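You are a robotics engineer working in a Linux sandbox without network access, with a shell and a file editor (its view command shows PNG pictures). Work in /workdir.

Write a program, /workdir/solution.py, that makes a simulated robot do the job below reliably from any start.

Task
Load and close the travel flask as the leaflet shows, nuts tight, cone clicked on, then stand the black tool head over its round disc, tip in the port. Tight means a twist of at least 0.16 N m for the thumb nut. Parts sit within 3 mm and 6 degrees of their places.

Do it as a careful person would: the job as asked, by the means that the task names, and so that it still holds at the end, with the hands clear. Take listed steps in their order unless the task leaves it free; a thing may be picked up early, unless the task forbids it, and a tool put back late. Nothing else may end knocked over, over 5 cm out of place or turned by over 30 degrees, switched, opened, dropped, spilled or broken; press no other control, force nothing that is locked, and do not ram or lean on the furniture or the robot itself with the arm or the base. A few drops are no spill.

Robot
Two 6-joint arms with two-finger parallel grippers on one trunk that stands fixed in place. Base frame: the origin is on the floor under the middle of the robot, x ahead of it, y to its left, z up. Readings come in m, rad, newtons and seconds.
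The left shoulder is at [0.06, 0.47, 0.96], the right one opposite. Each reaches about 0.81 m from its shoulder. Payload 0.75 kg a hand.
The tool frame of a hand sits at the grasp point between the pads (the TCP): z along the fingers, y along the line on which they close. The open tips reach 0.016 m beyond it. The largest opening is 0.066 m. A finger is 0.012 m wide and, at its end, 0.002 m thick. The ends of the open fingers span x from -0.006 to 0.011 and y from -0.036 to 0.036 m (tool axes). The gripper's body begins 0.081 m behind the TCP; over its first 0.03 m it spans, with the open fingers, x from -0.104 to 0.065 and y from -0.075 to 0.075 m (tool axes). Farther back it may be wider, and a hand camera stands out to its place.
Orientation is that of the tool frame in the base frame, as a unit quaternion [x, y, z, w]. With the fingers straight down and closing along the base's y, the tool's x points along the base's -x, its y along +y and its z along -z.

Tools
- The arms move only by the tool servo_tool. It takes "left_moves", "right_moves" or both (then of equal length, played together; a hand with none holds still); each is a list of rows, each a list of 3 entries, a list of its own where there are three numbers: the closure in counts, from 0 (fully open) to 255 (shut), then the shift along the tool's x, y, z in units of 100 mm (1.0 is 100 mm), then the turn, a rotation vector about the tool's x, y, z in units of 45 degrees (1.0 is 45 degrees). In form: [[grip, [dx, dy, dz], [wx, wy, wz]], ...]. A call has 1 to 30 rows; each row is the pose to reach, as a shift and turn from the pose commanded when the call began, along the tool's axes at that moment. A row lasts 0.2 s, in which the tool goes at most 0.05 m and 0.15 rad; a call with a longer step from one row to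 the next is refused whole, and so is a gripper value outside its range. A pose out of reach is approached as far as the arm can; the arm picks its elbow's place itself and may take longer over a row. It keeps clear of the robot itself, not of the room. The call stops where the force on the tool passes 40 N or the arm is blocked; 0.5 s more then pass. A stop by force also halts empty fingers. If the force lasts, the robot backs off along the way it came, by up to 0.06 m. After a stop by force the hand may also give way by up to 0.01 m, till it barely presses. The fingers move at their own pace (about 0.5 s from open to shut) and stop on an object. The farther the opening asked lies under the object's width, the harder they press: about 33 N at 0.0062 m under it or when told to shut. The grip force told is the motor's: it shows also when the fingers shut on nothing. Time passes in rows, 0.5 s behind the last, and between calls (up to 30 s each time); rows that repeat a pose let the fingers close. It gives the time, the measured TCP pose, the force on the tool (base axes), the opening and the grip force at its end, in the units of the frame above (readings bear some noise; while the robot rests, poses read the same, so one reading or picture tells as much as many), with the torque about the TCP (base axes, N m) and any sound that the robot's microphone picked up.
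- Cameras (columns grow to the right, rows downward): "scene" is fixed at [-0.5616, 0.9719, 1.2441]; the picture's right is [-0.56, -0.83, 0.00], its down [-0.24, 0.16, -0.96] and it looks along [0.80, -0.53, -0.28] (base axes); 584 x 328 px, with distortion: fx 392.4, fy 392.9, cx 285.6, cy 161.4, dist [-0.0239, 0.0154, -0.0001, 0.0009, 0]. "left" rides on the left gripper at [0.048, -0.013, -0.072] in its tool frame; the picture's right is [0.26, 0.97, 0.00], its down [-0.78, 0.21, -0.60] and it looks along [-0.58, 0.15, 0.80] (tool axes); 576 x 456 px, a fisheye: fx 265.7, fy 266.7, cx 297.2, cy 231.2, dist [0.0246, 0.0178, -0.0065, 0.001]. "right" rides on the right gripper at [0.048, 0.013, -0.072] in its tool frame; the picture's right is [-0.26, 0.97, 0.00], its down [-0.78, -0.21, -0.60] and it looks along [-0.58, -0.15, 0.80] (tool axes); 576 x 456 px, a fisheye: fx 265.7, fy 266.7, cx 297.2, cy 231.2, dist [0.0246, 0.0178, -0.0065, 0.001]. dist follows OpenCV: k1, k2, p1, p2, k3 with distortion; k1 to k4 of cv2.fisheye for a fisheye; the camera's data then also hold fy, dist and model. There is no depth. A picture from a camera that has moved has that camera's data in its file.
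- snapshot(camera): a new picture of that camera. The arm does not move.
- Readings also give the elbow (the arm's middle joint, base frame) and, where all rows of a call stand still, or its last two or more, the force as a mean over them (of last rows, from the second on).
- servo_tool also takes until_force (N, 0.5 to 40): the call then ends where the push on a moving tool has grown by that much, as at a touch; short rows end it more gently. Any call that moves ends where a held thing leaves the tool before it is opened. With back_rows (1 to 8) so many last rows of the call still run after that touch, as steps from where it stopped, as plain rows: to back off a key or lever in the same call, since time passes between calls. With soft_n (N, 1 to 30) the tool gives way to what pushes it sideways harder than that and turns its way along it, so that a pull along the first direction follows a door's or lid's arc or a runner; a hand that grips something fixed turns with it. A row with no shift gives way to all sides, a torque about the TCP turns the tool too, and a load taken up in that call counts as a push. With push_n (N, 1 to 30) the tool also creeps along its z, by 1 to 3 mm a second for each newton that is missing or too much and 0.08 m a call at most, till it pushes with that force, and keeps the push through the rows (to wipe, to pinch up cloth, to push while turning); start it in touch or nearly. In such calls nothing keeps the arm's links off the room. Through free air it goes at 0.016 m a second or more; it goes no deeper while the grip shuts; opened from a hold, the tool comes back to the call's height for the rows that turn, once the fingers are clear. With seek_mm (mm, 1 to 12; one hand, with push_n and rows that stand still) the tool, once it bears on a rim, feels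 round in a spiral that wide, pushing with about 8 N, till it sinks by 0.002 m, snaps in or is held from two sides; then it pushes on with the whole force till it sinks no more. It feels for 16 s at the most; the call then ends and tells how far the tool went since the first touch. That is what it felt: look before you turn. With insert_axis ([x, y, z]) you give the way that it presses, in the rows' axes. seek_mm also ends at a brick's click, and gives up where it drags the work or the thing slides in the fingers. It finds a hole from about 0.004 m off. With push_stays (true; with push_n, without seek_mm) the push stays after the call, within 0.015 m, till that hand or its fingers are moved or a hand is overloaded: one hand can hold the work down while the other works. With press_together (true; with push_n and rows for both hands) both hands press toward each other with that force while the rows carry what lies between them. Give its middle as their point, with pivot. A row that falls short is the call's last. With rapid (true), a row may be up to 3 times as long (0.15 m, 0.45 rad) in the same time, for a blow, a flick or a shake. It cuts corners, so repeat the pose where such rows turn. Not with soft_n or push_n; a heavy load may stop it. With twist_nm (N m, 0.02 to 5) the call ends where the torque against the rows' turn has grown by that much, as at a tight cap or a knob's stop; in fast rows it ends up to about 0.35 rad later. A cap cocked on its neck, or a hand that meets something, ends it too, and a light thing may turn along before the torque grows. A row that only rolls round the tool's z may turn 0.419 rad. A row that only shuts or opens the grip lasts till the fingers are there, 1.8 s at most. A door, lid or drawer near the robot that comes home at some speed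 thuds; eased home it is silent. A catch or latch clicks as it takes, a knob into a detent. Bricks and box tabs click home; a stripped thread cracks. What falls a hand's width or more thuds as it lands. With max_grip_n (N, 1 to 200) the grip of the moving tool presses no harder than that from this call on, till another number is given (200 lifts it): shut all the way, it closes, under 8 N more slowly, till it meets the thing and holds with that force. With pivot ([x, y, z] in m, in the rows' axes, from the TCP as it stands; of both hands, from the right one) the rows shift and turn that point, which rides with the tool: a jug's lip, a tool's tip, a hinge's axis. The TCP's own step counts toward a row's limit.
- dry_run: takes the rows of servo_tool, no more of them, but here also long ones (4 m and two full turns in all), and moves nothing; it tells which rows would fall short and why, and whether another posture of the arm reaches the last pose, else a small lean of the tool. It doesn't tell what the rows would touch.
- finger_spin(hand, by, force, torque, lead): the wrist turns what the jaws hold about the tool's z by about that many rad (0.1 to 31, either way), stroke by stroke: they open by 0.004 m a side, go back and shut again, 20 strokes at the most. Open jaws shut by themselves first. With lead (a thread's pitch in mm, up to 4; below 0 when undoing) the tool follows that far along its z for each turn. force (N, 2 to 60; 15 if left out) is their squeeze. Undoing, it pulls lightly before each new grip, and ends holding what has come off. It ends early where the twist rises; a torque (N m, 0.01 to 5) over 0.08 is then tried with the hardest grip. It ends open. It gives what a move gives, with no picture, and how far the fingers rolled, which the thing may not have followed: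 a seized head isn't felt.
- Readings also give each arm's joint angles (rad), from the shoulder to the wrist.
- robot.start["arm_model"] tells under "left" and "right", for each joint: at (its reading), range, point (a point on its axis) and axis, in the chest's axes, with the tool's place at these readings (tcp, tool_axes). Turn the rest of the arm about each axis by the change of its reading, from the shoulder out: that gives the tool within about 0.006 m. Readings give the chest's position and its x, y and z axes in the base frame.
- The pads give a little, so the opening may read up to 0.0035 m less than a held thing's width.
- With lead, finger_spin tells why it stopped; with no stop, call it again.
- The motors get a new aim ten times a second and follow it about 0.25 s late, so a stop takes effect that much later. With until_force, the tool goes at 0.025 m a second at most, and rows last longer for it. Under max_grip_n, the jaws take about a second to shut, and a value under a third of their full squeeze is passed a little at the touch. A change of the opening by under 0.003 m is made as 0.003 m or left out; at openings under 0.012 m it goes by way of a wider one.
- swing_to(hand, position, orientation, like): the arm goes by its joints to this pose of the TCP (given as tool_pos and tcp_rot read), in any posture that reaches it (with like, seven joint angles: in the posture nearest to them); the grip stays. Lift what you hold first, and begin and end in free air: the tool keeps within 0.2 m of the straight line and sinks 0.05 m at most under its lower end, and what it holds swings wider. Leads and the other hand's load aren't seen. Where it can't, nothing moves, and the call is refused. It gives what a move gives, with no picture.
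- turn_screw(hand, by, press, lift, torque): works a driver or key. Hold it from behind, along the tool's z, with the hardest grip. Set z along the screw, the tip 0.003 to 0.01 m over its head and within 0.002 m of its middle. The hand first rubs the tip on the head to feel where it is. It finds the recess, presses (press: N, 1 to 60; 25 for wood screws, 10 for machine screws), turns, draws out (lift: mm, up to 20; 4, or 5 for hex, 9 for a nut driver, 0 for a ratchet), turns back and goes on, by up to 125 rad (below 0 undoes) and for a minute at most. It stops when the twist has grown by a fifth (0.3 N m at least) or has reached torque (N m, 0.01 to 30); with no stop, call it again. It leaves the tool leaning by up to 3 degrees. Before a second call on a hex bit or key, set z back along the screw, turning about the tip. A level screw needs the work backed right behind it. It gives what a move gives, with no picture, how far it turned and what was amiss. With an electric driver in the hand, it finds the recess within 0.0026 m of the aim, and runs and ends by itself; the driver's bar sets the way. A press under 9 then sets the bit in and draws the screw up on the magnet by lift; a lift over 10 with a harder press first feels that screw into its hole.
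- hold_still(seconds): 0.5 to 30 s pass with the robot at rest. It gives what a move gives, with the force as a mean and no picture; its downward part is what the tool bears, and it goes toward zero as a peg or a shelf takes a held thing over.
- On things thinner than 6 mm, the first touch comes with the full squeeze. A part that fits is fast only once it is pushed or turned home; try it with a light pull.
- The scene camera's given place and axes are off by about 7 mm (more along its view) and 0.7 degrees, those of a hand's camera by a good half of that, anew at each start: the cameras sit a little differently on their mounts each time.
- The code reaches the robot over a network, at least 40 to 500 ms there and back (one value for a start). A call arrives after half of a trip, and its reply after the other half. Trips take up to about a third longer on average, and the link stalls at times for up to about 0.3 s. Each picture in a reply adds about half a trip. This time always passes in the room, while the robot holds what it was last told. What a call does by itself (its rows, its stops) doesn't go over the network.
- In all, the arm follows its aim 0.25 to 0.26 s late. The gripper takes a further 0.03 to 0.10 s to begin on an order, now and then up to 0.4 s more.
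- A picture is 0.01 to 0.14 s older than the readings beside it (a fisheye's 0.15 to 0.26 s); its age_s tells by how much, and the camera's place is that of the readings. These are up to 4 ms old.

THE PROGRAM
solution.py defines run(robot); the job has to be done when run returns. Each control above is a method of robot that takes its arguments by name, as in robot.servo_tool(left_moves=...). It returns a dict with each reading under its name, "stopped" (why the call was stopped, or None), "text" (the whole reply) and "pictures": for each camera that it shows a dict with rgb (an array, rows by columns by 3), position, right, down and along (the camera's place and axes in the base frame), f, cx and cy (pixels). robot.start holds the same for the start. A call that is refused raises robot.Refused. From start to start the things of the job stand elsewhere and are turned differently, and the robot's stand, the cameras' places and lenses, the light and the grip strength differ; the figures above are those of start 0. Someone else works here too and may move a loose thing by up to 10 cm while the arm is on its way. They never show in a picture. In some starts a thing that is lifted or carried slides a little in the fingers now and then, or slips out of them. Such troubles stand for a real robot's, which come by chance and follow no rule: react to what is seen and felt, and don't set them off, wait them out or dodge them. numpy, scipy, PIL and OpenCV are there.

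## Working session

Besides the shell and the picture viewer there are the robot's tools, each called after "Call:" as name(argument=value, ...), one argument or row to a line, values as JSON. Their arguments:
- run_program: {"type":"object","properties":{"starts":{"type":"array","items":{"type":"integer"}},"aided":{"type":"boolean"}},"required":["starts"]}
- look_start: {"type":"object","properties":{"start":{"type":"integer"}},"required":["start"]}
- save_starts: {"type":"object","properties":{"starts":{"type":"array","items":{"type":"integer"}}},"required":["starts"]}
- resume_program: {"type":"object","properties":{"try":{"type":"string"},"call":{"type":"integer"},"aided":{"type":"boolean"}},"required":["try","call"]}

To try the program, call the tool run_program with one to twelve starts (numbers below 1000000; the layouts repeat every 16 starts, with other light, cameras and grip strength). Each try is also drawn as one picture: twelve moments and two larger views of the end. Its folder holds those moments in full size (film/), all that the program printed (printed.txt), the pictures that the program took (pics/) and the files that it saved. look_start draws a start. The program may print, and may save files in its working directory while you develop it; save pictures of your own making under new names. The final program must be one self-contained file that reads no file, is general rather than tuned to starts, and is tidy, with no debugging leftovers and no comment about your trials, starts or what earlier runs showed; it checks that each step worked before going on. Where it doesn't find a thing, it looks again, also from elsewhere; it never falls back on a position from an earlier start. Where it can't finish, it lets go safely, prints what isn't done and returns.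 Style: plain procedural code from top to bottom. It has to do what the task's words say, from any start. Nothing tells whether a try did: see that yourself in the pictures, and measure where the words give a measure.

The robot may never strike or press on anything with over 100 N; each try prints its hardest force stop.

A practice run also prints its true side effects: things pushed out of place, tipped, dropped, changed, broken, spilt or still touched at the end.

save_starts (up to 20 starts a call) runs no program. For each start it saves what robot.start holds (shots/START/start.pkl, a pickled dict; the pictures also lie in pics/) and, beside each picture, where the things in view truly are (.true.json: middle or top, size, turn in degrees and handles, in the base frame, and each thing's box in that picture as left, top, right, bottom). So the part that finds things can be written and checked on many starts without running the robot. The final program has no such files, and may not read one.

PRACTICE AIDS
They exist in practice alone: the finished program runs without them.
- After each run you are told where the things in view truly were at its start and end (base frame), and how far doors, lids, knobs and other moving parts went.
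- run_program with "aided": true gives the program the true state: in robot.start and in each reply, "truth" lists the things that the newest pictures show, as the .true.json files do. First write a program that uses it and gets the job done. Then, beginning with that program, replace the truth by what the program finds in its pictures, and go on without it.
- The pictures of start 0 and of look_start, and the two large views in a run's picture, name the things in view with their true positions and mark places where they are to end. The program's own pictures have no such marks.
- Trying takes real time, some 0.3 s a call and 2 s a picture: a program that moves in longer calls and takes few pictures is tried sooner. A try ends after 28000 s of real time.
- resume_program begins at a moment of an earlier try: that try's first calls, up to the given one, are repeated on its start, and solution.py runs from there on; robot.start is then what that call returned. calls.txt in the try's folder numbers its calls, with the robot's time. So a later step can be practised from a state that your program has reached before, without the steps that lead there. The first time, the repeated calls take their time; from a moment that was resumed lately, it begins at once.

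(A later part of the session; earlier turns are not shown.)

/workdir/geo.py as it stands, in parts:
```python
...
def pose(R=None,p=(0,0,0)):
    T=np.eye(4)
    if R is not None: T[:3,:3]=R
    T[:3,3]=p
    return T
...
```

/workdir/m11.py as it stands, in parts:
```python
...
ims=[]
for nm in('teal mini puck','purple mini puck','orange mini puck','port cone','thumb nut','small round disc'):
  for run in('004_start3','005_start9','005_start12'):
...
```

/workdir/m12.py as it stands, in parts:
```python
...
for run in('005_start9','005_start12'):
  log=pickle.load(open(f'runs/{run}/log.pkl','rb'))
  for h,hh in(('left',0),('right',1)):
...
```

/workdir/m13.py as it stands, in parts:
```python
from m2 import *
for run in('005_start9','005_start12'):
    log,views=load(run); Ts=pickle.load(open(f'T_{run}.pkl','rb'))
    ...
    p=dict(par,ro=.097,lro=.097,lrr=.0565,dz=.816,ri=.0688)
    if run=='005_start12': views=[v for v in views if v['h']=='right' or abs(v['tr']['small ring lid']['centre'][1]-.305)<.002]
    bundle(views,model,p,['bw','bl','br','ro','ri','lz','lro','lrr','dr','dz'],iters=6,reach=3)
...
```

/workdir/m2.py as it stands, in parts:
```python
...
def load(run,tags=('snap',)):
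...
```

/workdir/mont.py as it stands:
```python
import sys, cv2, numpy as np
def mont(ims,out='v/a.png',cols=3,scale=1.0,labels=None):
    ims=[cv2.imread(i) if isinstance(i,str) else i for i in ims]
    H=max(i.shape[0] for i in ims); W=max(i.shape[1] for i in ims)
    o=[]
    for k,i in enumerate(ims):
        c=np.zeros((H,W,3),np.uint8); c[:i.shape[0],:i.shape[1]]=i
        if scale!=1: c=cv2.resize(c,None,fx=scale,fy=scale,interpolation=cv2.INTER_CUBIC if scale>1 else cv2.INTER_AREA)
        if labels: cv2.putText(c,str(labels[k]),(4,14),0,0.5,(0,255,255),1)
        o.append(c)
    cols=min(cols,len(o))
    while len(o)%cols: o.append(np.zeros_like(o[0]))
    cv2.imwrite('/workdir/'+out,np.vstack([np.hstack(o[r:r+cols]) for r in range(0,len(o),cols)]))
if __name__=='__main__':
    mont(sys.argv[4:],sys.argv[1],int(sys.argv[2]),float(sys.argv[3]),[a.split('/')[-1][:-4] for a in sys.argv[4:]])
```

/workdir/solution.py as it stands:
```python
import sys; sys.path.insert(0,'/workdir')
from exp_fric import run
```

```bash
mkdir -p /workdir/src && cd /workdir
cat > src/a_geometry.py <<'E'
"""Load and close the travel flask, then stand the tool head in its port.

All poses are 4 x 4 matrices in the frame of the work: its origin lies on the top of the
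board under the middle of the flask, x points away from the robot and z up. Each hand
finds its own place in that frame from the edges of board and flask in its pictures.
"""
from types import SimpleNamespace as Record

import cv2
import numpy as np
from scipy.spatial.transform import Rotation

MM, DEG = 1e-3, np.pi / 180
X, Y, Z = 0, 1, 2
UP = np.array([0.0, 0.0, 1.0])

cell = Record()


class Trouble(Exception):
    """A step cannot be done."""


# ---------------------------------------------------------------- geometry

def frame(rotation=np.eye(3), position=(0, 0, 0)):
    rotation, position = np.asarray(rotation, float), np.asarray(position, float)
    T = np.zeros(np.broadcast_shapes(rotation.shape[:-2], position.shape[:-1]) + (4, 4))
    T[..., :3, :3], T[..., :3, 3], T[..., 3, 3] = rotation, position, 1
    return T


def shift(x=0, y=0, z=0):
    return frame(position=np.stack(np.broadcast_arrays(x, y, z), -1))


def turn(axis, angle):
    i, j = (axis + 1) % 3, (axis + 2) % 3
    T = frame(position=np.zeros(np.shape(angle) + (3,)))
    T[..., i, i] = T[..., j, j] = np.cos(angle)
    T[..., j, i] = np.sin(angle)
    T[..., i, j] = -T[..., j, i]
    return T


def nudge(step):
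    """The pose change for a shift and a rotation vector, six numbers in all."""
    step = np.array(step, float)
    return frame(Rotation.from_rotvec(step[..., 3:]).as_matrix(), step[..., :3])


def gap(A, B):
    """The six numbers that nudge pose A to pose B."""
    T = inverse(A) @ B
    return np.concatenate([T[..., :3, 3], Rotation.from_matrix(T[..., :3, :3]).as_rotvec()], -1)


def inverse(T):
    back = np.swapaxes(T[..., :3, :3], -1, -2)
    return frame(back, -(back @ T[..., :3, 3:])[..., 0])


def apply(T, points):
    return np.asarray(points) @ np.swapaxes(T[..., :3, :3], -1, -2) + T[..., None, :3, 3]


def length(v):
    return np.linalg.norm(v, axis=-1)


def unit(v):
    return v / (length(v)[..., None] + 1e-12)


def lean(T):
    """The angle between a pose's z axis and the vertical."""
    return np.arccos(np.clip(T[..., 2, 2], -1, 1))


def tipped(T, axis):
    """Pose T turned about its origin, the shortest way, till its z runs along the axis."""
    about = np.cross(T[:3, 2], axis)
    angle = np.arctan2(length(about), T[:3, 2] @ axis)
    return frame(Rotation.from_rotvec(unit(about) * angle).as_matrix() @ T[:3, :3], T[:3, 3])


def between(A, B, share):
    """Poses on the straight way from A to B."""
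    return A @ nudge(np.multiply.outer(share, gap(A, B)))


def circle(radius, z, count, x=0, y=0):
    """Points on a level circle, each with its tangent."""
    a = np.arange(count) * 2 * np.pi / count
    return np.c_[x + radius * np.cos(a), y + radius * np.sin(a), z + 0 * a, -np.sin(a), np.cos(a), 0 * a]


def line(start, end, count):
    """Points on a straight line, each with its tangent."""
    start, end = np.array(start, float), np.array(end, float)
    share = (np.arange(count)[:, None] + 0.5) / count
    return np.c_[start + (end - start) * share, np.tile(unit(end - start), (count, 1))]


def apply_to_curve(T, curve):
    return np.c_[apply(T, curve[:, :3]), curve[:, 3:] @ T[:3, :3].T]


def spread(shifts, turns):
    """A pose covariance from standard deviations in mm and degrees."""
    return np.diag(np.r_[np.ones(3) * shifts * MM, np.ones(3) * turns * DEG] ** 2)
E
cat > src/b_shapes.py <<'E'
# ---------------------------------------------------------------- shapes of the things

CELL_SIZE, HALO = 0.5 * MM, 60 * MM
BENCH, FLANGE, FLOOR, STUD_TOP, STUD_OFFSET = -8 * MM, 90 * MM, 38 * MM, 112 * MM, 83.1 * MM
LID_TOP, RECESS, DISC_TOP = 12 * MM, 5.5 * MM, 9 * MM
RING_OFFSET = 36.1 * MM
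BOARD = np.array([[-109.3, -379.5], [109.3, 329.7]]) * MM
BENCH_TOP = np.array([[-150, -560], [290, 400]]) * MM

# Boxes that the hands stay out of: bench, board, console, leaflet stand, lamps, dewar, pegs.
FURNITURE = np.array([
    [[-152, -1200, -300], [900, 900, -8]],
    [[-110, -380, -9], [110, 330, 0]],
    [[255, -700, -9], [900, 900, 190]],
    [[-152, 365, -9], [900, 900, 190]],
    [[152, -440, -9], [255, -368, 170]],
    [[100, -600, -9], [255, -448, 170]],
    [[-200, -1200, -9], [900, -640, 190]],
    [[-51, -280, -1], [-45, -274, 8]],
    [[-75, -228, -1], [-69, -222, 8]],
]) * MM


def solid(profile, rims, sides):
    """A turned body from its (radius, height) profile in mm.

    rims and sides name the corners and stretches of the profile that show as edges.
    """
    profile = np.array(profile, float) * MM
    radius, height = profile.max(0)
    filled = np.zeros((round((height + 2 * HALO) / CELL_SIZE), round((radius + HALO) / CELL_SIZE)), np.uint8)
    cv2.fillPoly(filled, [np.round((profile + [0, HALO]) / CELL_SIZE * 16).astype(np.int32)], 1, shift=4)
    outside, inside = (cv2.distanceTransform(image, cv2.DIST_L2, 5) for image in (1 - filled, filled))
    field = np.where(filled, 1 - inside, outside) * CELL_SIZE
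    skin = []
    for a, b in zip(profile, np.roll(profile, -1, 0)):
        for r, z in np.linspace(a, b, int(length(b - a) / (14 * MM)) + 1, endpoint=False):
            skin.append(circle(r, z, int(np.clip(r / (0.9 * MM), 1, 32)))[:, :3])
    return Record(profile=profile, rims=rims, sides=sides, radius=radius, height=height, field=field,
                  skin=np.vstack(skin), middle=shift(z=height / 2), size=np.hypot(radius, height / 2),
                  holes=np.zeros((0, 6)))


PUCK = solid([(0, 0), (25, 0), (25, 16), (6.1, 16), (6.1, 44), (0, 44)], [1, 2, 4], [1, 3])
NUT = solid([(2.7, 0), (7, 0), (7, 5), (12, 5), (12, 15), (2.7, 15)], [0, 1, 3, 4, 5], [1, 3])
CONE = solid([(13, 0), (27, 0), (27, 3), (18.9, 27), (8.5, 27), (6.1, 24.5), (6.1, 12), (13, 12)],
             [1, 3, 4], [2])
DISC = solid([(7, 0), (55.3, 0), (55.3, 9), (12.9, 9), (12.9, 20), (7, 20)], [2, 4, 5], [3])
LID = solid([(48.3, 0), (97, 0), (97, 11.3), (96.4, 12), (56.6, 12), (56.6, 5.5), (48.3, 5.5)], [3, 4, 6], [])
LID.holes = np.vstack([circle(3.15 * MM, LID_TOP, 16, y=y) for y in (-STUD_OFFSET, STUD_OFFSET)])
TOOL = solid([(0, 0), (4.8, 0), (4.8, 45), (15, 45), (15, 138), (20, 138), (20, 152), (28.2, 152),
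              (28.2, 185), (0, 185)], [1, 3, 5, 7, 8], [1, 3, 5, 7])
FLASK = solid([(0, 0), (80, 0), (80, 50), (98, 50), (98, 88.8), (96.8, 90), (69, 90), (68, 89), (68, 38),
               (0, 38)], [5, 7], [])
STUD = solid([(0, 0), (2.5, 0), (2.5, 22), (0, 22)], [], [])
FIXTURES = [(FLASK, np.eye(4)), (STUD, shift(0, -STUD_OFFSET, FLANGE)), (STUD, shift(0, STUD_OFFSET, FLANGE))]


def distance(shape, T, points):
    """How far points lie outside a body at pose T; 0 or less within it."""
    local = (points - T[:3, 3]) @ T[:3, :3]
    rows = np.clip((local[..., 2] + HALO) / CELL_SIZE + 0.5, 0, shape.field.shape[0] - 1)
    columns = np.minimum(np.hypot(local[..., 0], local[..., 1]) / CELL_SIZE + 0.5, shape.field.shape[1] - 1)
    return shape.field[rows.astype(int), columns.astype(int)]


def screened(shape, T, eye, points):
    """Which points a body at pose T hides from the eye."""
    way = unit(eye - points)
    to_middle = (T @ shape.middle)[:3, 3] - points
    along = (to_middle * way).sum(1)
    half = np.sqrt(np.maximum(shape.size ** 2 - (to_middle ** 2).sum(1) + along ** 2, 0))
    near, far = np.maximum(along - half, 0.7 * MM), np.minimum(along + half, length(eye - points))
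    hidden = far > near
    depth = near[hidden, None] + (far - near)[hidden, None] * np.linspace(0, 1, 60) ** 1.5
    hidden[hidden] = (distance(shape, T, points[hidden, None] + way[hidden, None] * depth[..., None]) < 0).any(1)
    return hidden


def outline(shape, T, eye):
    """The edges of a body at pose T that face the eye, as points with tangents."""
    local = apply(inverse(T), [eye])[0]
    curves = [shape.holes]
    for r, z in shape.profile[shape.rims]:
        curves.append(circle(r, z, int(np.clip(r / (0.45 * MM), 14, 90))))
    for i in shape.sides:
        (r0, z0), (r1, z1) = shape.profile[i:i + 2]
        cosine = (r0 + (local[2] - z0) * (r1 - r0) / (z1 - z0)) / (length(local[:2]) + 1e-9)
        if abs(cosine) < 0.93:
            for a in np.arctan2(local[1], local[0]) + np.arccos(cosine) * np.array([-1, 1]):
                curves.append(line((r0 * np.cos(a), r0 * np.sin(a), z0), (r1 * np.cos(a), r1 * np.sin(a), z1),
                                   int(3 + abs(z1 - z0) / (4 * MM))))
    curve = apply_to_curve(T, np.vstack(curves))
    return curve[~screened(shape, T, eye, curve[:, :3])]


def ground(points):
    """The height of the board or the bench under points."""
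    on_board = ((points[..., :2] > BOARD[0]) & (points[..., :2] < BOARD[1])).all(-1)
    return np.where(on_board, 0, BENCH)


# A finger in cross sections, in mm: z, its span in x, and its thickness.
FINGER = np.array([(16, -4, 9, 2.5), (10, -6, 11, 4.5), (3, -9, 12, 8), (-5, -12, 14, 11), (-14, -15, 16, 15),
                   (-25, -19, 19, 20), (-37, -23, 23, 24), (-50, -27, 27, 27), (-68, -22, 22, 30)]) * MM
PAD_MIDDLE, FINGER_TIP, FULL_OPENING = 2.5 * MM, 16 * MM, 66 * MM


def box_skin(low, high):
    """Points on the faces of a box given in mm."""
    counts = [int((b - a) / 22) + 2 for a, b in zip(low, high)]
    grid = np.stack(np.meshgrid(*map(np.linspace, low, high, counts)), -1).reshape(-1, 3)
    return grid[((grid == low) | (grid == high)).any(1)] * MM


# The gripper's rail, its two cameras and the wrist.
PALM = np.vstack([box_skin((-32, -75, -102), (20, 75, -70)), box_skin((36, -28, -90), (65, 28, -64)),
                  box_skin((-108, -22, -138), (-50, 22, -88)), box_skin((-32, -42, -200), (32, 42, -135))[::2]])


def finger_points(opening):
    """Points round the cross sections of both fingers: finger, section, point, xyz."""
    z, low, high, thick = FINGER.T[..., None]
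    across, out = np.array([[0, 0.5, 1, 1, 0.5, 0], [0, 0, 0, 1, 1, 1]])
    one = np.stack(np.broadcast_arrays(low + (high - low) * across, opening / 2 + thick * out, z), -1)
    return np.stack([one, one * [1, -1, 1]])


def finger_edges(opening):
    """The edges of the fingers that their hand's camera sees."""
    one = np.vstack([line((8.25, 2.72, 15), (16.41, 19.68, -25), 20), line((-21.72, 5.47, -40), (-2.32, 0.16, 14), 30),
                     line((-1.2, -0.1, 16), (6.2, -0.05, 16), 6)])
    one[:, :3] = one[:, :3] * MM + [0, opening / 2, 0]
    return np.vstack([one, one * [1, -1, 1, -1, 1, -1]])
E
cat > src/c_arm.py <<'E'
# ---------------------------------------------------------------- model of an arm

ELBOW_OFFSET, UPPER_ARM, FOREARM, HAND = 0.05955, 0.3, 0.3, 0.1997
LOWEST = np.array([-1.7, -1.0, 0.56, -1.9, 0.3, -2.99])
HIGHEST = np.array([1.7, 1.15, 2.8, 1.9, 2.12, 2.99])
SAG = np.array([0, 2.45, 2.45, 8, 8, 0]) * 1e-3
SLACK = np.array([3.8, 10.5, 7.5, 2, 2, 5]) * 1e-3

# What an arm learns about itself from its pictures: where its shoulder stands, the offsets of its
# joint readings, how its joints yield to weight, the error left near the present pose, and how
# its camera sits.
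BASE, OFFSET, YIELD, LOCAL, MOUNT = (slice(i, i + 6) for i in range(0, 30, 6))
DOUBT = np.r_[[12 * MM] * 2, 4 * MM, [0.4 * DEG] * 2, 2 * DEG,
              np.array([1.2, 1.2, 1.5, 2, 1.5, 3]) * DEG,
              np.array([0.01, 0.08, 0.3, 0.8, 0.8, 0.01]) * DEG,
              [0.8 * MM] * 3, [0.2 * DEG] * 3,
              [4 * MM] * 3, [0.3 * DEG] * 3]


def links(q):
    """The poses of elbow, wrist and tool as seen from the shoulder, for joint angles q."""
    q = np.moveaxis(np.asarray(q), -1, 0)
    elbow = turn(Z, q[0]) @ turn(Y, q[1]) @ shift(ELBOW_OFFSET, 0, UPPER_ARM)
    wrist = elbow @ turn(Y, q[2]) @ shift(z=FOREARM) @ turn(Z, q[3])
    return elbow, wrist, wrist @ turn(Y, q[4]) @ turn(Z, q[5]) @ shift(z=HAND)


def forward(q):
    return links(q)[2]


def backward(T):
    """The joint angles for a tool pose as seen from the shoulder; straight if it is too far."""
    wrist = T[..., :3, 3] - HAND * T[..., :3, 2]
    upper, crank = np.hypot(ELBOW_OFFSET, UPPER_ARM), np.arctan2(ELBOW_OFFSET, UPPER_ARM)
    bend = np.arccos(np.clip((length(wrist) ** 2 - upper ** 2 - FOREARM ** 2) / (2 * upper * FOREARM), -1, 1))
    waist = np.arctan2(wrist[..., 1], wrist[..., 0])
    shoulder = (np.arctan2(length(wrist[..., :2]), wrist[..., 2]) - crank
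                - np.arctan2(FOREARM * np.sin(bend), upper + FOREARM * np.cos(bend)))
    rest = turn(Y, -shoulder - bend - crank) @ turn(Z, -waist) @ T
    return np.stack([waist, shoulder, bend + crank, np.arctan2(rest[..., 1, 2], rest[..., 0, 2]), lean(rest),
                     np.arctan2(rest[..., 2, 1], -rest[..., 2, 0])], -1)


def joint_axes(q):
    """For each joint a point on its axis and the axis' direction."""
    elbow, wrist, tool = links(q)
    at_elbow, at_wrist = elbow[..., :3, 3], wrist[..., :3, 3]
    points = np.stack([0 * at_elbow, 0 * at_elbow, at_elbow, at_wrist, at_wrist, at_wrist], -2)
    axes = np.stack([0 * at_elbow + UP, elbow[..., :3, 1], elbow[..., :3, 1], wrist[..., :3, 2], wrist[..., :3, 1],
                     tool[..., :3, 2]], -2)
    return points, axes


def torques(q, point, force):
    """The torque about each joint of a force that acts at a point of the hand."""
    points, axes = joint_axes(q)
    return (np.cross(point[..., None, :] - points, force) * axes).sum(-1)


def weight(q):
    """The torque of the arm's own weight about each joint."""
    elbow, wrist, tool = (T[..., :3, 3] for T in links(q))
    return (torques(q, elbow / 2, -7.8 * UP) * (np.arange(6) < 2)
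            + torques(q, (elbow + wrist) / 2, -7.8 * UP) * (np.arange(6) < 3)
            + torques(q, (wrist + tool) / 2, -8.8 * UP))


def tool_pose(arm, q=None, state=None):
    """Where the tool truly is when the joints read q."""
    q = arm.q if q is None else q
    state = arm.state if state is None else state
    true = q + state[..., OFFSET] + state[..., YIELD] * weight(q)
    return arm.base @ nudge(state[..., BASE]) @ forward(true) @ nudge(state[..., LOCAL])


def camera_pose(arm, q=None, state=None):
    state = arm.state if state is None else state
    return tool_pose(arm, q, state) @ arm.mount @ nudge(state[..., MOUNT])


def joints_for(arm, T):
    """What the joints read when the tool truly is at pose T."""
    true = backward(inverse(arm.base @ nudge(arm.state[BASE])) @ T @ inverse(nudge(arm.state[LOCAL])))
    q = true - arm.state[OFFSET]
    return q - arm.state[YIELD] * weight(q)


def in_reach(q):
    return ((q > LOWEST) & (q < HIGHEST)).all(-1)


def take_readings(reply):
    """Keep each arm's readings; the tool's position refines the coarsely rounded joint angles."""
    for arm in cell.arms:
        q = np.array(reply[arm.name + "_joint angles"])[[0, 1, 3, 4, 5, 6]] * arm.signs
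        tool = forward(q)[:3, 3]
        slope = torques(q, np.tile(tool, (3, 1)), np.eye(3)[:, None])
        miss = np.array(reply[arm.name + "_tool_pos"]) - arm.shoulder - tool
        arm.q = q + slope.T @ np.linalg.solve(slope @ slope.T + 0.2 ** 2 * np.eye(3), miss)
        arm.opening = reply[arm.name + "_width"]
        arm.force = np.array(reply.get(arm.name + "_mean force", reply[arm.name + "_wrist_force"]))


def new_arm(name, side):
    right, along = np.array([0.2563 * side, 0.9666, 0]), np.array([-0.5768, 0.153 * side, 0.8024])
    axes = Rotation.from_matrix(np.c_[right, np.cross(along, right), along]).as_matrix()
    shoulder = np.array([0.06, 0.47 * side, 0.96])
    return Record(name=name, side=side, shoulder=shoulder, signs=np.array([-side, 1, 1, -side, 1, -side]),
                  base=frame(position=shoulder), mount=frame(axes, (0.0484, -0.013 * side, -0.0723)),
                  state=np.zeros(30), doubt=np.diag(DOUBT ** 2), looked_from=None, grip=0, part=None)
E
cat > src/d_vision.py <<'E'
# ---------------------------------------------------------------- pictures

def new_view(arm, picture):
    rgb = np.asarray(picture["rgb"])
    return Record(arm=arm, q=arm.q, opening=arm.opening, rgb=rgb, camera=camera_pose(arm),
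                  image=cv2.GaussianBlur(np.sqrt(rgb.astype(np.float32) / 255), (0, 0), 0.7),
                  focal=np.array([picture["f"], picture["fy"]]), centre=np.array([picture["cx"], picture["cy"]]),
                  lens=np.r_[picture["dist"][::-1], 1], free=np.ones(rgb.shape[:2], np.uint8))


def project(view, points):
    """The pixels at which points appear in a fisheye picture."""
    local = (points - view.camera[:3, 3]) @ view.camera[:3, :3]
    off = length(local[..., :2]) + 1e-12
    angle = np.minimum(np.arctan2(off, local[..., 2]), 1.6)
    return local[..., :2] * (angle * np.polyval(view.lens, angle ** 2) / off)[..., None] * view.focal + view.centre


def sample(image, pixels):
    """An image's values at a table of pixels; 0 outside it."""
    table = np.atleast_2d(pixels[..., 0]), np.atleast_2d(pixels[..., 1])
    values = cv2.remap(image, *(t.astype(np.float32) for t in table), cv2.INTER_LINEAR)
    return values.reshape(pixels.shape[:-1] + image.shape[2:])


def mask_fingers(view):
    """Mark the pixels that show the room: within the lens' circle and not behind a finger."""
    rows, columns = view.free.shape
    free = np.zeros_like(view.free)
    cv2.circle(free, (round(view.centre[0]), round(view.centre[1])), round(1.12 * view.focal[0]), 1, -1)
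    free[:3] = free[rows - 3:] = free[:, :3] = free[:, columns - 3:] = 0
    tool = view.camera @ inverse(view.arm.mount @ nudge(view.arm.state[MOUNT]))
    for finger in project(view, apply(tool, finger_points(view.opening))):
        for a, b in zip(finger, finger[1:]):
            cv2.fillConvexPoly(free, cv2.convexHull(np.round(np.r_[a, b]).astype(np.int32)), 0)
    view.free = cv2.erode(free, np.ones((5, 5), np.uint8))


def bodies(without=()):
    """Shape and pose of the flask and of all parts whose places are known."""
    return FIXTURES + [(part.shape, pose_of(part)) for part in cell.parts
                       if part.pose is not None and not any(part is other for other in without)]


def pose_of(part):
    return tool_pose(part.arm) @ part.in_hand if part.arm else part.pose


def visible(view, points, screens):
    seen = sample(view.free, project(view, points)) > 0
    for shape, T in screens:
        seen[seen] = ~screened(shape, T, view.camera[:3, 3], points[seen])
    return seen


def edge_strengths(view, curve, pivot, cover, dark_side):
    """Scan the picture across a curve.

    Returns the strength of the edges at half-pixel steps, and how far each point of the curve
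    moves along its scan when the pivot is nudged.
    """
    points = curve[:, :3]
    pixels = project(view, points)
    along = unit(project(view, points + 1e-4 * curve[:, 3:]) - pixels)
    across = along[:, ::-1] * [1, -1]
    pull = np.stack([((project(view, points + 1e-4 * axis) - pixels) * across).sum(1) for axis in np.eye(3)], 1) / 1e-4
    slope = np.c_[pull @ pivot[:3, :3], np.cross(points - pivot[:3, 3], pull) @ pivot[:3, :3]]
    scan = pixels[:, None] + across[:, None] * (np.arange(-2 * cover, 2 * cover + 1) / 2)[:, None]
    shade = sum(sample(view.image, scan + k * along[:, None]) for k in (-1, 0, 1)) / 3
    change = np.gradient(shade, 0.5, axis=1)
    strength = np.maximum(change.sum(2), 0) / np.sqrt(3) if dark_side else length(change)
    return strength * sample(view.free, scan), slope


def search_step(strength, slope, start, covariance, rng):
    """The nudge that lays the most points on edges, by ever narrower random sampling."""
    cover = strength.shape[1] // 2
    merit = (strength / (strength + 0.025)).astype(np.float32)
    rows, stiffness = np.arange(len(merit)), np.linalg.inv(covariance)
    mean, scatter = np.zeros(6), covariance
    for _ in range(7):
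        blur = np.clip(0.45 * np.sqrt(((slope @ scatter) * slope).sum(1).mean()), 1.5, 9)
        steps = mean + rng.standard_normal((1000, 6)) @ np.linalg.cholesky(scatter).T
        columns = np.clip(steps @ (2 * slope.T) + cover + 0.5, 0, 2 * cover).astype(int)
        score = cv2.GaussianBlur(merit, (0, 1), blur)[rows, columns].mean(1)
        score -= 0.002 * (((start + steps) @ stiffness) * (start + steps)).sum(1)
        best = steps[np.argsort(-score)[:35]]
        mean, scatter = best.mean(0), 1.4 * np.cov(best.T) + 1e-6 * covariance
    return mean


def nearest_edges(strength, window):
    """For each scan the offset, in pixels, and the strength of the best edge near its middle."""
    offsets = (np.arange(strength.shape[1]) - strength.shape[1] // 2) / 2
    before, middle, after = strength[:, :-2], strength[:, 1:-1], strength[:, 2:]
    peaks = middle * (middle >= before) * (middle > after)
    best = np.arange(len(peaks)), np.argmax(peaks * np.exp(-0.5 * (offsets[1:-1] / window) ** 2), 1)
    a, b, c = before[best], middle[best], after[best]
    return offsets[1:-1][best[1]] + 0.5 * np.clip(0.5 * (a - c) / (a - 2 * b + c - 1e-9), -1, 1), peaks[best]


def fit(edges, views, guess, covariance, dark_side=False):
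    """Move a body from a guessed pose till its edges lie on edges in the pictures.

    edges(T, view) gives the curve that the body shows at pose T. The result tells the pose, how
    firmly the pictures fix it, how many points were in view and what share of them found an edge.
    """
    T, rng, stiffness = guess, np.random.default_rng(0), np.linalg.inv(covariance)
    result = Record(pose=guess, firmness=np.zeros((6, 6)), count=0, support=0.0)
    for search, window in ((1, 0), (0.12, 0), (0, 2), (0, 1.3), (0, 1), (0, 1)):
        curves = [(view, edges(T, view)) for view in views]
        scans = [edge_strengths(view, curve, T, 50 if search else 4, dark_side) for view, curve in curves if len(curve)]
        if sum(len(slope) for _, slope in scans) < 12:
            return result
        strength, slope = (np.vstack(column) for column in zip(*scans))
        if search:
            few = slice(None, None, len(slope) // 260 + 1)
            T = T @ nudge(search_step(strength[few], slope[few], gap(guess, T) * search ** 0.5, covariance * search, rng))
            continue
        offset, peak = nearest_edges(strength, window)
        sharp, step = np.clip(peak / 0.008 - 0.7, 0, 1), np.zeros(6)
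        for _ in range(4):
            trust = sharp / (1 + ((offset - slope @ step) / window) ** 2) ** 2
            firmness = slope.T @ (slope * trust[:, None])
            step = np.linalg.solve(firmness + stiffness, slope.T @ (trust * offset) - stiffness @ gap(guess, T))
        T = T @ nudge(step)
    return Record(pose=T, firmness=firmness, count=len(slope), support=trust.mean())


def learn(arm, predict, measured, firmness):
    """Kalman update of an arm's state from a fitted camera pose; predict maps states to that pose."""
    for _ in range(3):
        now = predict(arm.state)
        slope = gap(now, predict(arm.state + 1e-5 * np.eye(30))).T / 1e-5
        covariance = slope @ arm.doubt @ slope.T
        gain = arm.doubt @ slope.T @ np.linalg.inv(covariance)
        arm.state = arm.state + gain @ gap(now, measured)
    left = np.linalg.inv(np.linalg.inv(covariance) + firmness)
    arm.doubt = arm.doubt - gain @ (covariance - left) @ gain.T


def calibrate_mount(arm, views):
    """Find how the camera sits on the hand from the outlines of the fingers."""
    for view in views:
        view.camera = arm.mount
    found = fit(lambda T, view: apply_to_curve(T @ inverse(arm.mount), finger_edges(view.opening)),
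                views, arm.mount, np.diag(DOUBT[MOUNT] ** 2), dark_side=True)
    if found.support < 0.5:
        return False
    learn(arm, lambda state: arm.mount @ nudge(state[..., MOUNT]), arm.mount @ inverse(found.pose) @ arm.mount,
          found.firmness * 4)
    return True


(X0, Y0), (X1, Y1) = BOARD
LANDMARKS = np.vstack([line((X0, Y0, 0), (X0, Y1, 0), 110), line((X1, Y0, 0), (X1, Y1, 0), 110),
                       line((X0, Y0, 0), (X1, Y0, 0), 40), line((X0, Y1, 0), (X1, Y1, 0), 40),
                       circle(96.8 * MM, FLANGE, 130), circle(68.3 * MM, FLANGE, 60)])


def localise(view):
    """Find the camera's pose from the edges of board and flask, and let the arm learn from it."""
    arm = view.arm
    if arm.looked_from is not None:
        kept = np.ones(30)
        kept[LOCAL] = np.exp(-length((view.q - arm.looked_from) * [4, 4, 4, 2, 2, 1]) - 0.05)
        arm.state = arm.state * kept
        arm.doubt = arm.doubt * np.outer(kept, kept) + np.diag((1 - kept ** 2) * DOUBT ** 2)
    arm.looked_from = view.q
    view.camera = guess = camera_pose(arm, view.q)
    mask_fingers(view)
    slope = gap(guess, camera_pose(arm, view.q, arm.state + 1e-5 * np.eye(30))).T / 1e-5
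    screens = bodies()

    def edges(T, view):
        moved = apply_to_curve(T @ inverse(guess), LANDMARKS)
        seen = Record(**{**vars(view), "camera": guess @ inverse(T) @ guess})
        return moved[visible(seen, LANDMARKS[:, :3], screens)]

    found = fit(edges, [view], guess, slope @ arm.doubt @ slope.T)
    view.support = found.support
    view.localised = found.support > 0.4 and found.count > 30
    if view.localised:
        learn(arm, lambda state: camera_pose(arm, view.q, state), guess @ inverse(found.pose) @ guess, found.firmness)
        view.camera = camera_pose(arm, view.q)
    return view.localised


def level_grid(low, high, z, step):
    x, y = np.meshgrid(np.arange(low[0], high[0], step), np.arange(low[1], high[1], step), indexing="ij")
    return np.stack([x, y, np.full_like(x, z)], -1)


def ring_response(image, radii, step):
    """For each cell of a top view, how much of circles with these radii round it runs along edges."""
    dx, dy = (cv2.Sobel(image, cv2.CV_32F, *order) / 8 for order in ((0, 1), (1, 0)))
    power = (dx ** 2 + dy ** 2).sum(2)
    scale = np.sqrt(power) / (np.sqrt(power) + 0.03) / (power + 1e-9)
    half = int(max(radii) / step) + 4
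    x, y = np.mgrid[-half:half + 1, -half:half + 1] * step
    band = sum(np.exp(-0.5 * ((np.hypot(x, y) - r) / (0.6 * step + 0.015 * r)) ** 2) for r in radii)
    band, angle = band / band.sum(), 2 * np.arctan2(y, x)
    return (cv2.filter2D((dx ** 2 - dy ** 2).sum(2) * scale, -1, band * np.cos(angle))
            + cv2.filter2D(2 * (dx * dy).sum(2) * scale, -1, band * np.sin(angle)))


def spot_flask(view):
    """Where a picture shows the flask's two rims, as a point in the frame of the view's camera pose."""
    step = 2 * MM
    grid = level_grid((0.15, -0.4), (0.8, 0.6), BOARD_HEIGHT + FLANGE, step)
    response = ring_response(sample(view.image, project(view, grid)), (68 * MM, 97 * MM), step)
    return grid[np.unravel_index(response.argmax(), response.shape)] - FLANGE * UP, response.max()


BOARD_HEIGHT = 0.808
E
cat > build.py <<'E'
import glob
open('/workdir/sol.py','w').write('\n\n'.join(open(f).read().rstrip('\n')+'\n' for f in sorted(glob.glob('/workdir/src/*.py'))))
E
cat > t1.py <<'E'
import sol,pickle,time,json
from sol import *
from mont import mont
np.set_printoptions(precision=2,suppress=True,linewidth=200)
def draw(view,curves,s=1.0):
    im=cv2.resize(np.ascontiguousarray(view.rgb[...,::-1]),None,fx=s,fy=s,interpolation=cv2.INTER_CUBIC)
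    cs,_=cv2.findContours(view.free,cv2.RETR_LIST,cv2.CHAIN_APPROX_NONE); cv2.drawContours(im,[(c*s).astype(int) for c in cs],-1,(255,0,0),1)
    for c in curves:
        for u in project(view,c[:,:3]):
            if abs(u).max()<2000: cv2.circle(im,(int(((u[0]+.5)*s-.5)*16),int(((u[1]+.5)*s-.5)*16)),12,(0,255,0),-1,cv2.LINE_AA,4)
    return im
if __name__=='__main__':
  ims=[]
  for s in list(range(19))+[5001]:
    d=pickle.load(open(f'shots/{s}/start.pkl','rb')); tr={x['name']:x for x in json.load(open(f'shots/{s}/pics/000_left.true.json'))['things']}
    cell.arms=[new_arm('left',1),new_arm('right',-1)]; cell.parts=[]; take_readings(d); a=cell.arms[0]; t=time.time()
    e=forward(a.q)[:3,3]+a.shoulder-d['left_tool_pos']
    v=new_view(a,d['pictures']['left']); p,sc=spot_flask(v); t1=time.time()
    a.base=frame(position=a.shoulder-p); ok=calibrate_mount(a,[v]); t2=time.time(); ok2=localise(v)
    print(s,e*1e3,(p[:2]-tr['travel flask']['centre'][:2])*1e3,round(sc,2),ok,a.state[MOUNT][:3]*1e3,ok2,round(v.support,2),np.round([t1-t,t2-t1,time.time()-t2],2))
    ims.append(draw(v,[LANDMARKS[visible(v,LANDMARKS[:,:3],bodies())]]))
  mont(ims[:6],cols=3)
E
export OMP_NUM_THREADS=1; python3 build.py && python3 t1.py
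```

```text
0 [ 0.03 -0.06  0.09] [-9. -2.] 0.43 True [-1.    4.49 11.12] True 0.79 [0.05 0.02 0.05]
1 [-0.09  0.02  0.06] [-17. -30.] 0.36 True [-1.6   2.41 -3.22] True 0.74 [0.05 0.02 0.05]
2 [-0.08  0.03  0.02] [-31.  -8.] 0.34 True [ 4.24 -1.48  3.5 ] True 0.7 [0.04 0.02 0.05]
3 [-0.01 -0.08  0.04] [  9. -14.] 0.41 True [-1.35 -6.    4.7 ] True 0.74 [0.04 0.02 0.04]
4 [-0.04 -0.07 -0.05] [-11.   2.] 0.47 True [ 0.8  -2.72  4.03] True 0.74 [0.04 0.02 0.04]
5 [ 0.05 -0.01 -0.03] [ 3. 12.] 0.38 True [-0.35 -2.98  0.72] True 0.76 [0.04 0.02 0.04]
6 [-0.07 -0.06 -0.03] [  7. -12.] 0.51 True [-0.97  1.01  1.41] True 0.78 [0.04 0.02 0.04]
7 [-0.01  0.06  0.02] [-3. 10.] 0.52 True [-2.53  0.65  5.04] True 0.74 [0.04 0.02 0.04]
8 [-0.    0.08 -0.01] [ 11. -10.] 0.36 True [ 1.72  0.84 -4.97] True 0.77 [0.04 0.02 0.04]
9 [ 0.02 -0.01  0.1 ] [ 5. -2.] 0.49 True [ 1.73 -0.37 -5.64] True 0.74 [0.04 0.02 0.04]
10 [-0.09  0.02  0.02] [-3.  4.] 0.46 True [-0.37  0.74  6.2 ] True 0.75 [0.04 0.02 0.05]
11 [-0.16  0.03 -0.01] [5. 8.] 0.43 True [-0.77  3.37 -0.73] True 0.74 [0.04 0.02 0.05]
12 [-0.04  0.03 -0.02] [ 7. -6.] 0.44 True [ 2.21  0.   -7.98] True 0.75 [0.04 0.02 0.05]
13 [-0.04 -0.01  0.03] [-1.  4.] 0.39 True [ 0.77  0.51 -4.07] True 0.77 [0.04 0.02 0.04]
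14 [ 0.02 -0.03 -0.04] [-29.   4.] 0.3 True [-0.18  0.35 -3.09] True 0.78 [0.05 0.02 0.04]
15 [0.05 0.05 0.02] [-21.  -2.] 0.42 True [-2.43  4.29  2.61] True 0.75 [0.05 0.02 0.04]
16 [-0.03 -0.06 -0.06] [-1. -2.] 0.44 True [ 1.29 -4.79  0.82] True 0.77 [0.04 0.02 0.05]
17 [-0.05  0.05  0.01] [-19. -24.] 0.37 True [-2.08  5.14 -1.15] True 0.75 [0.05 0.02 0.04]
18 [-0.05  0.04  0.05] [-39.  -4.] 0.34 True [ 2.94 -2.44 -2.91] True 0.72 [0.04 0.02 0.05]
5001 [-0.11  0.1   0.05] [1. 0.] 0.38 True [ 1.56 -0.93 -9.06] True 0.74 [0.05 0.02 0.04]
```

View /workdir/v/a.png

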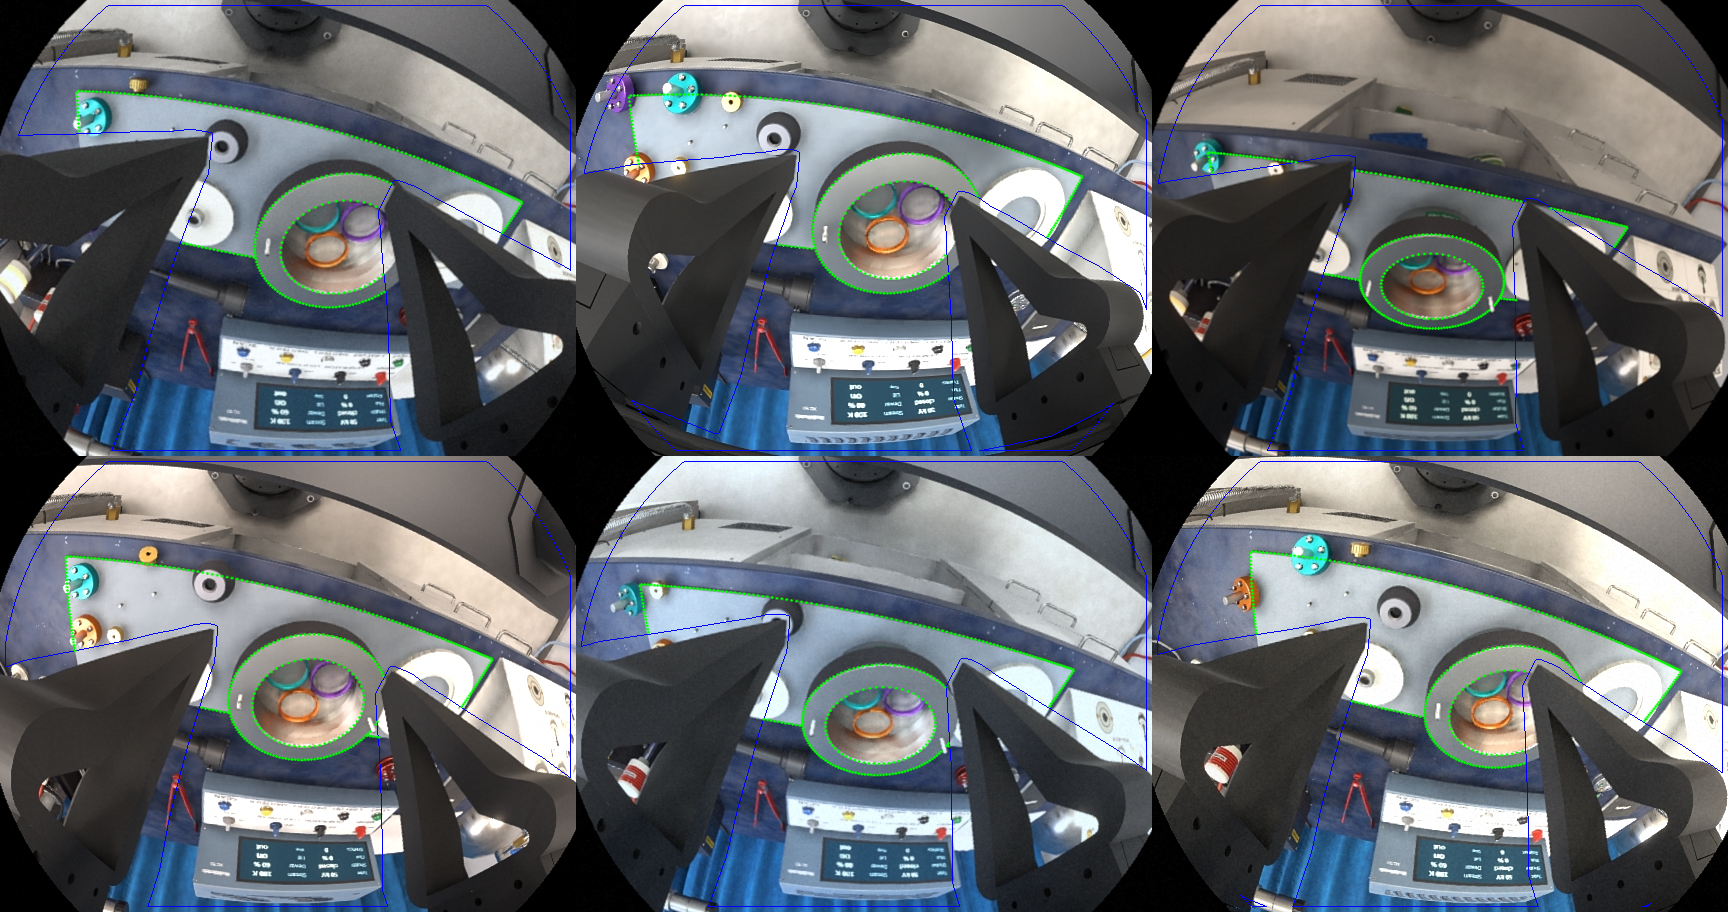

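```bash
cd /workdir && export OMP_NUM_THREADS=1 && cat > t2.py <<'E'
from t1 import *
NAMES={'teal mini puck':'teal puck','purple mini puck':'purple puck','orange mini puck':'orange puck','small ring lid':'lid','small round disc':'disc','port cone':'cone','thumb nut':'nut','tool head':'tool head'}
def replay(run,verbose=True):
    log=pickle.load(open(f'runs/{run}/log.pkl','rb')); d=log[0][1]
    cell.arms=[new_arm('left',1),new_arm('right',-1)]; cell.parts=[]; take_readings(d); L,R=cell.arms
    v=new_view(L,d['pictures']['left']); p,sc=spot_flask(v)
    for a in cell.arms: a.base=frame(position=a.shoulder-p); print(calibrate_mount(a,[new_view(a,d['pictures'][a.name])]),end=' ')
    localise(v); V=[v]; truth=v.truth=d['truth']; E={'left':[],'right':[]}
    for t,r in log[1:]:
        if r.get('truth'): truth=r['truth']
        if 'left_tool_pos' in r and not r['pictures']: take_readings(r)
        if t in('snap','finger') and r['pictures']:
            h,pic=list(r['pictures'].items())[0]; a=L if h=='left' else R; v=new_view(a,pic); pred=tool_pose(a); ok=localise(v); v.truth=truth; V.append(v)
            e=gap(pred,tool_pose(a)); E[h].append((length(e[:3])*1e3,length(e[3:])/DEG,v.support))
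    if verbose:
      for h in E: print(run,h,'\n',' '.join(f'{a:.1f}/{b:.1f}/{c*100:.0f}' for a,b,c in E[h]))
      for a in cell.arms: print(a.state[BASE][:3]*1e3+a.base[:3,3]*1e3,a.state[BASE][3:]/DEG,a.state[OFFSET]/DEG,a.state[YIELD]/DEG,a.state[MOUNT][:3]*1e3,a.state[MOUNT][3:]/DEG)
    return V
if __name__=='__main__':
    for run in('005_start9','005_start12'): V=replay(run)
E
python3 t2.py
```

```text
True True 005_start9 left 
 1.2/0.2/88 0.4/0.2/68 0.5/0.2/77 0.3/0.1/79 1.0/0.2/83 0.4/0.1/81 0.4/0.2/80 0.2/0.1/79 0.8/0.1/68 0.5/0.1/80 1.2/0.1/76 0.2/0.1/78 1.0/0.2/70 0.6/0.1/78 0.8/0.2/81 0.2/0.0/82 0.6/0.1/77 0.7/0.1/81 0.1/0.1/78 0.1/0.0/80 0.5/0.2/73 0.9/0.3/74 1.2/0.3/77 0.4/0.0/80 1.0/0.4/72 0.9/0.2/77 0.7/0.1/79 0.4/0.1/78 1.1/0.2/71 0.4/0.2/77 0.8/0.3/80 0.1/0.1/82 1.8/0.4/71 1.1/0.2/73 0.3/0.2/77 0.2/0.0/77 0.6/0.2/77 0.3/0.2/85 0.4/0.0/88 0.2/0.1/89 1.8/0.1/76 0.1/0.0/70 0.1/0.0/68 0.3/0.1/68 0.0/0.0/78 0.1/0.0/79 0.2/0.1/79 0.1/0.0/79 0.1/0.0/69 0.1/0.0/73
005_start9 right 
 13.0/2.5/73 2.9/0.3/75 3.9/0.3/76 0.5/0.2/79 2.2/0.3/75 3.7/0.4/70 1.8/0.3/75 0.5/0.1/74 3.3/0.8/78 2.6/0.4/74 2.4/0.3/73 0.8/0.1/74 1.0/0.2/68 1.7/0.1/72 3.0/0.2/74 0.1/0.0/76 2.2/0.5/80 3.3/0.2/74 2.8/0.3/74 0.4/0.1/76 2.2/0.2/67 1.0/0.4/79 1.6/0.4/71 0.5/0.1/71 4.7/0.2/75 2.4/0.3/73 2.0/0.3/76 0.4/0.1/78 1.3/0.4/67 2.1/0.3/72 0.3/0.1/73 0.2/0.1/74 1.8/0.2/72 1.3/0.1/73 1.8/0.3/75 1.3/0.2/80 2.8/0.2/73 0.7/0.2/73 0.8/0.1/76 0.3/0.0/77 1.3/0.1/69 0.3/0.1/67 0.1/0.1/67 0.1/0.0/70 0.4/0.1/71 0.2/0.0/78 0.1/0.0/77 0.2/0.0/73 0.2/0.1/70 0.4/0.1/68
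[-353.35  290.65  155.62] [ 0.03 -0.25  0.35] [ 0.11  0.12  0.58 -1.24  0.04  1.43] [ 0.   -0.   -0.06  0.08  0.23  0.  ] [ 1.75 -0.32 -5.63] [0.17 0.25 0.  ]
[-365.73 -648.64  165.42] [-0.09  0.44  0.22] [ 0.07  0.19 -0.77 -2.07 -1.41  2.4 ] [ 0.   -0.01  0.14  0.78  0.71  0.  ] [-3.5   0.9   7.16] [ 0.18  0.74 -0.34]
True True 005_start12 left 
 1.1/0.3/86 0.8/0.3/66 0.7/0.2/76 0.4/0.1/75 0.7/0.3/76 0.6/0.2/83 0.4/0.1/79 0.2/0.1/80 0.5/0.2/68 0.8/0.3/77 0.5/0.2/75 0.2/0.2/79 0.8/0.2/76 1.1/0.2/76 0.6/0.1/67 0.1/0.0/67 1.2/0.1/72 1.3/0.1/79 1.1/0.3/69 0.2/0.1/67 0.4/0.2/72 0.6/0.1/75 0.5/0.1/78 0.4/0.1/80 0.3/0.1/70 0.6/0.1/70 0.6/0.1/84 0.3/0.1/86 0.6/0.2/73 0.9/0.2/71 0.9/0.1/81 0.1/0.1/80 0.6/0.2/74 0.6/0.2/73 0.3/0.1/74 0.2/0.1/76 0.6/0.1/75 0.5/0.2/73 1.2/0.1/81 0.2/0.1/79 1.6/0.1/95 0.2/0.0/96 0.3/0.0/93 0.1/0.0/95 0.1/0.0/94 0.3/0.0/95 0.2/0.0/94 0.1/0.0/96 0.2/0.0/96 0.1/0.0/96
005_start12 right 
 10.7/1.0/88 6.6/1.0/71 5.6/0.6/71 1.2/0.1/72 3.3/0.2/78 1.9/0.3/73 2.2/0.1/72 0.4/0.1/69 2.4/0.4/74 1.3/0.1/76 1.6/0.4/86 0.3/0.1/90 3.0/0.3/70 3.1/0.2/84 0.9/0.1/82 0.1/0.1/92 1.0/0.2/66 3.3/0.4/66 2.6/0.2/76 0.1/0.1/76 0.9/0.2/75 0.7/0.1/76 1.2/0.2/85 0.1/0.0/86 1.9/0.2/72 3.1/0.1/67 3.3/0.3/75 0.6/0.0/75 3.6/0.3/70 3.3/0.3/69 2.5/0.3/65 0.3/0.1/66 2.4/0.2/84 1.8/0.1/68 1.3/0.2/91 0.4/0.1/88 1.5/0.1/72 2.1/0.4/67 2.1/0.5/74 0.2/0.1/75 1.1/0.3/62 0.4/0.1/66 0.2/0.0/64 0.0/0.0/64 0.1/0.0/71 0.3/0.0/70 0.4/0.0/75 0.2/0.1/70 0.2/0.1/61 0.1/0.1/59
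[-355.72  391.06  154.34] [0.04 0.42 0.7 ] [ 0.29 -0.42  0.14 -2.45  0.17 -1.74] [ 0.   -0.   -0.08  0.23  0.23  0.  ] [ 2.31 -0.13 -7.96] [-0.45  0.02  0.18]
[-360.96 -550.94  165.79] [ 0.06 -0.26 -0.48] [-0.16  1.02  0.36  1.23 -0.53 -0.49] [ 0.   -0.01 -0.18  0.4   1.27  0.  ] [-2.34  1.03  2.98] [0.18 0.21 0.08]
```

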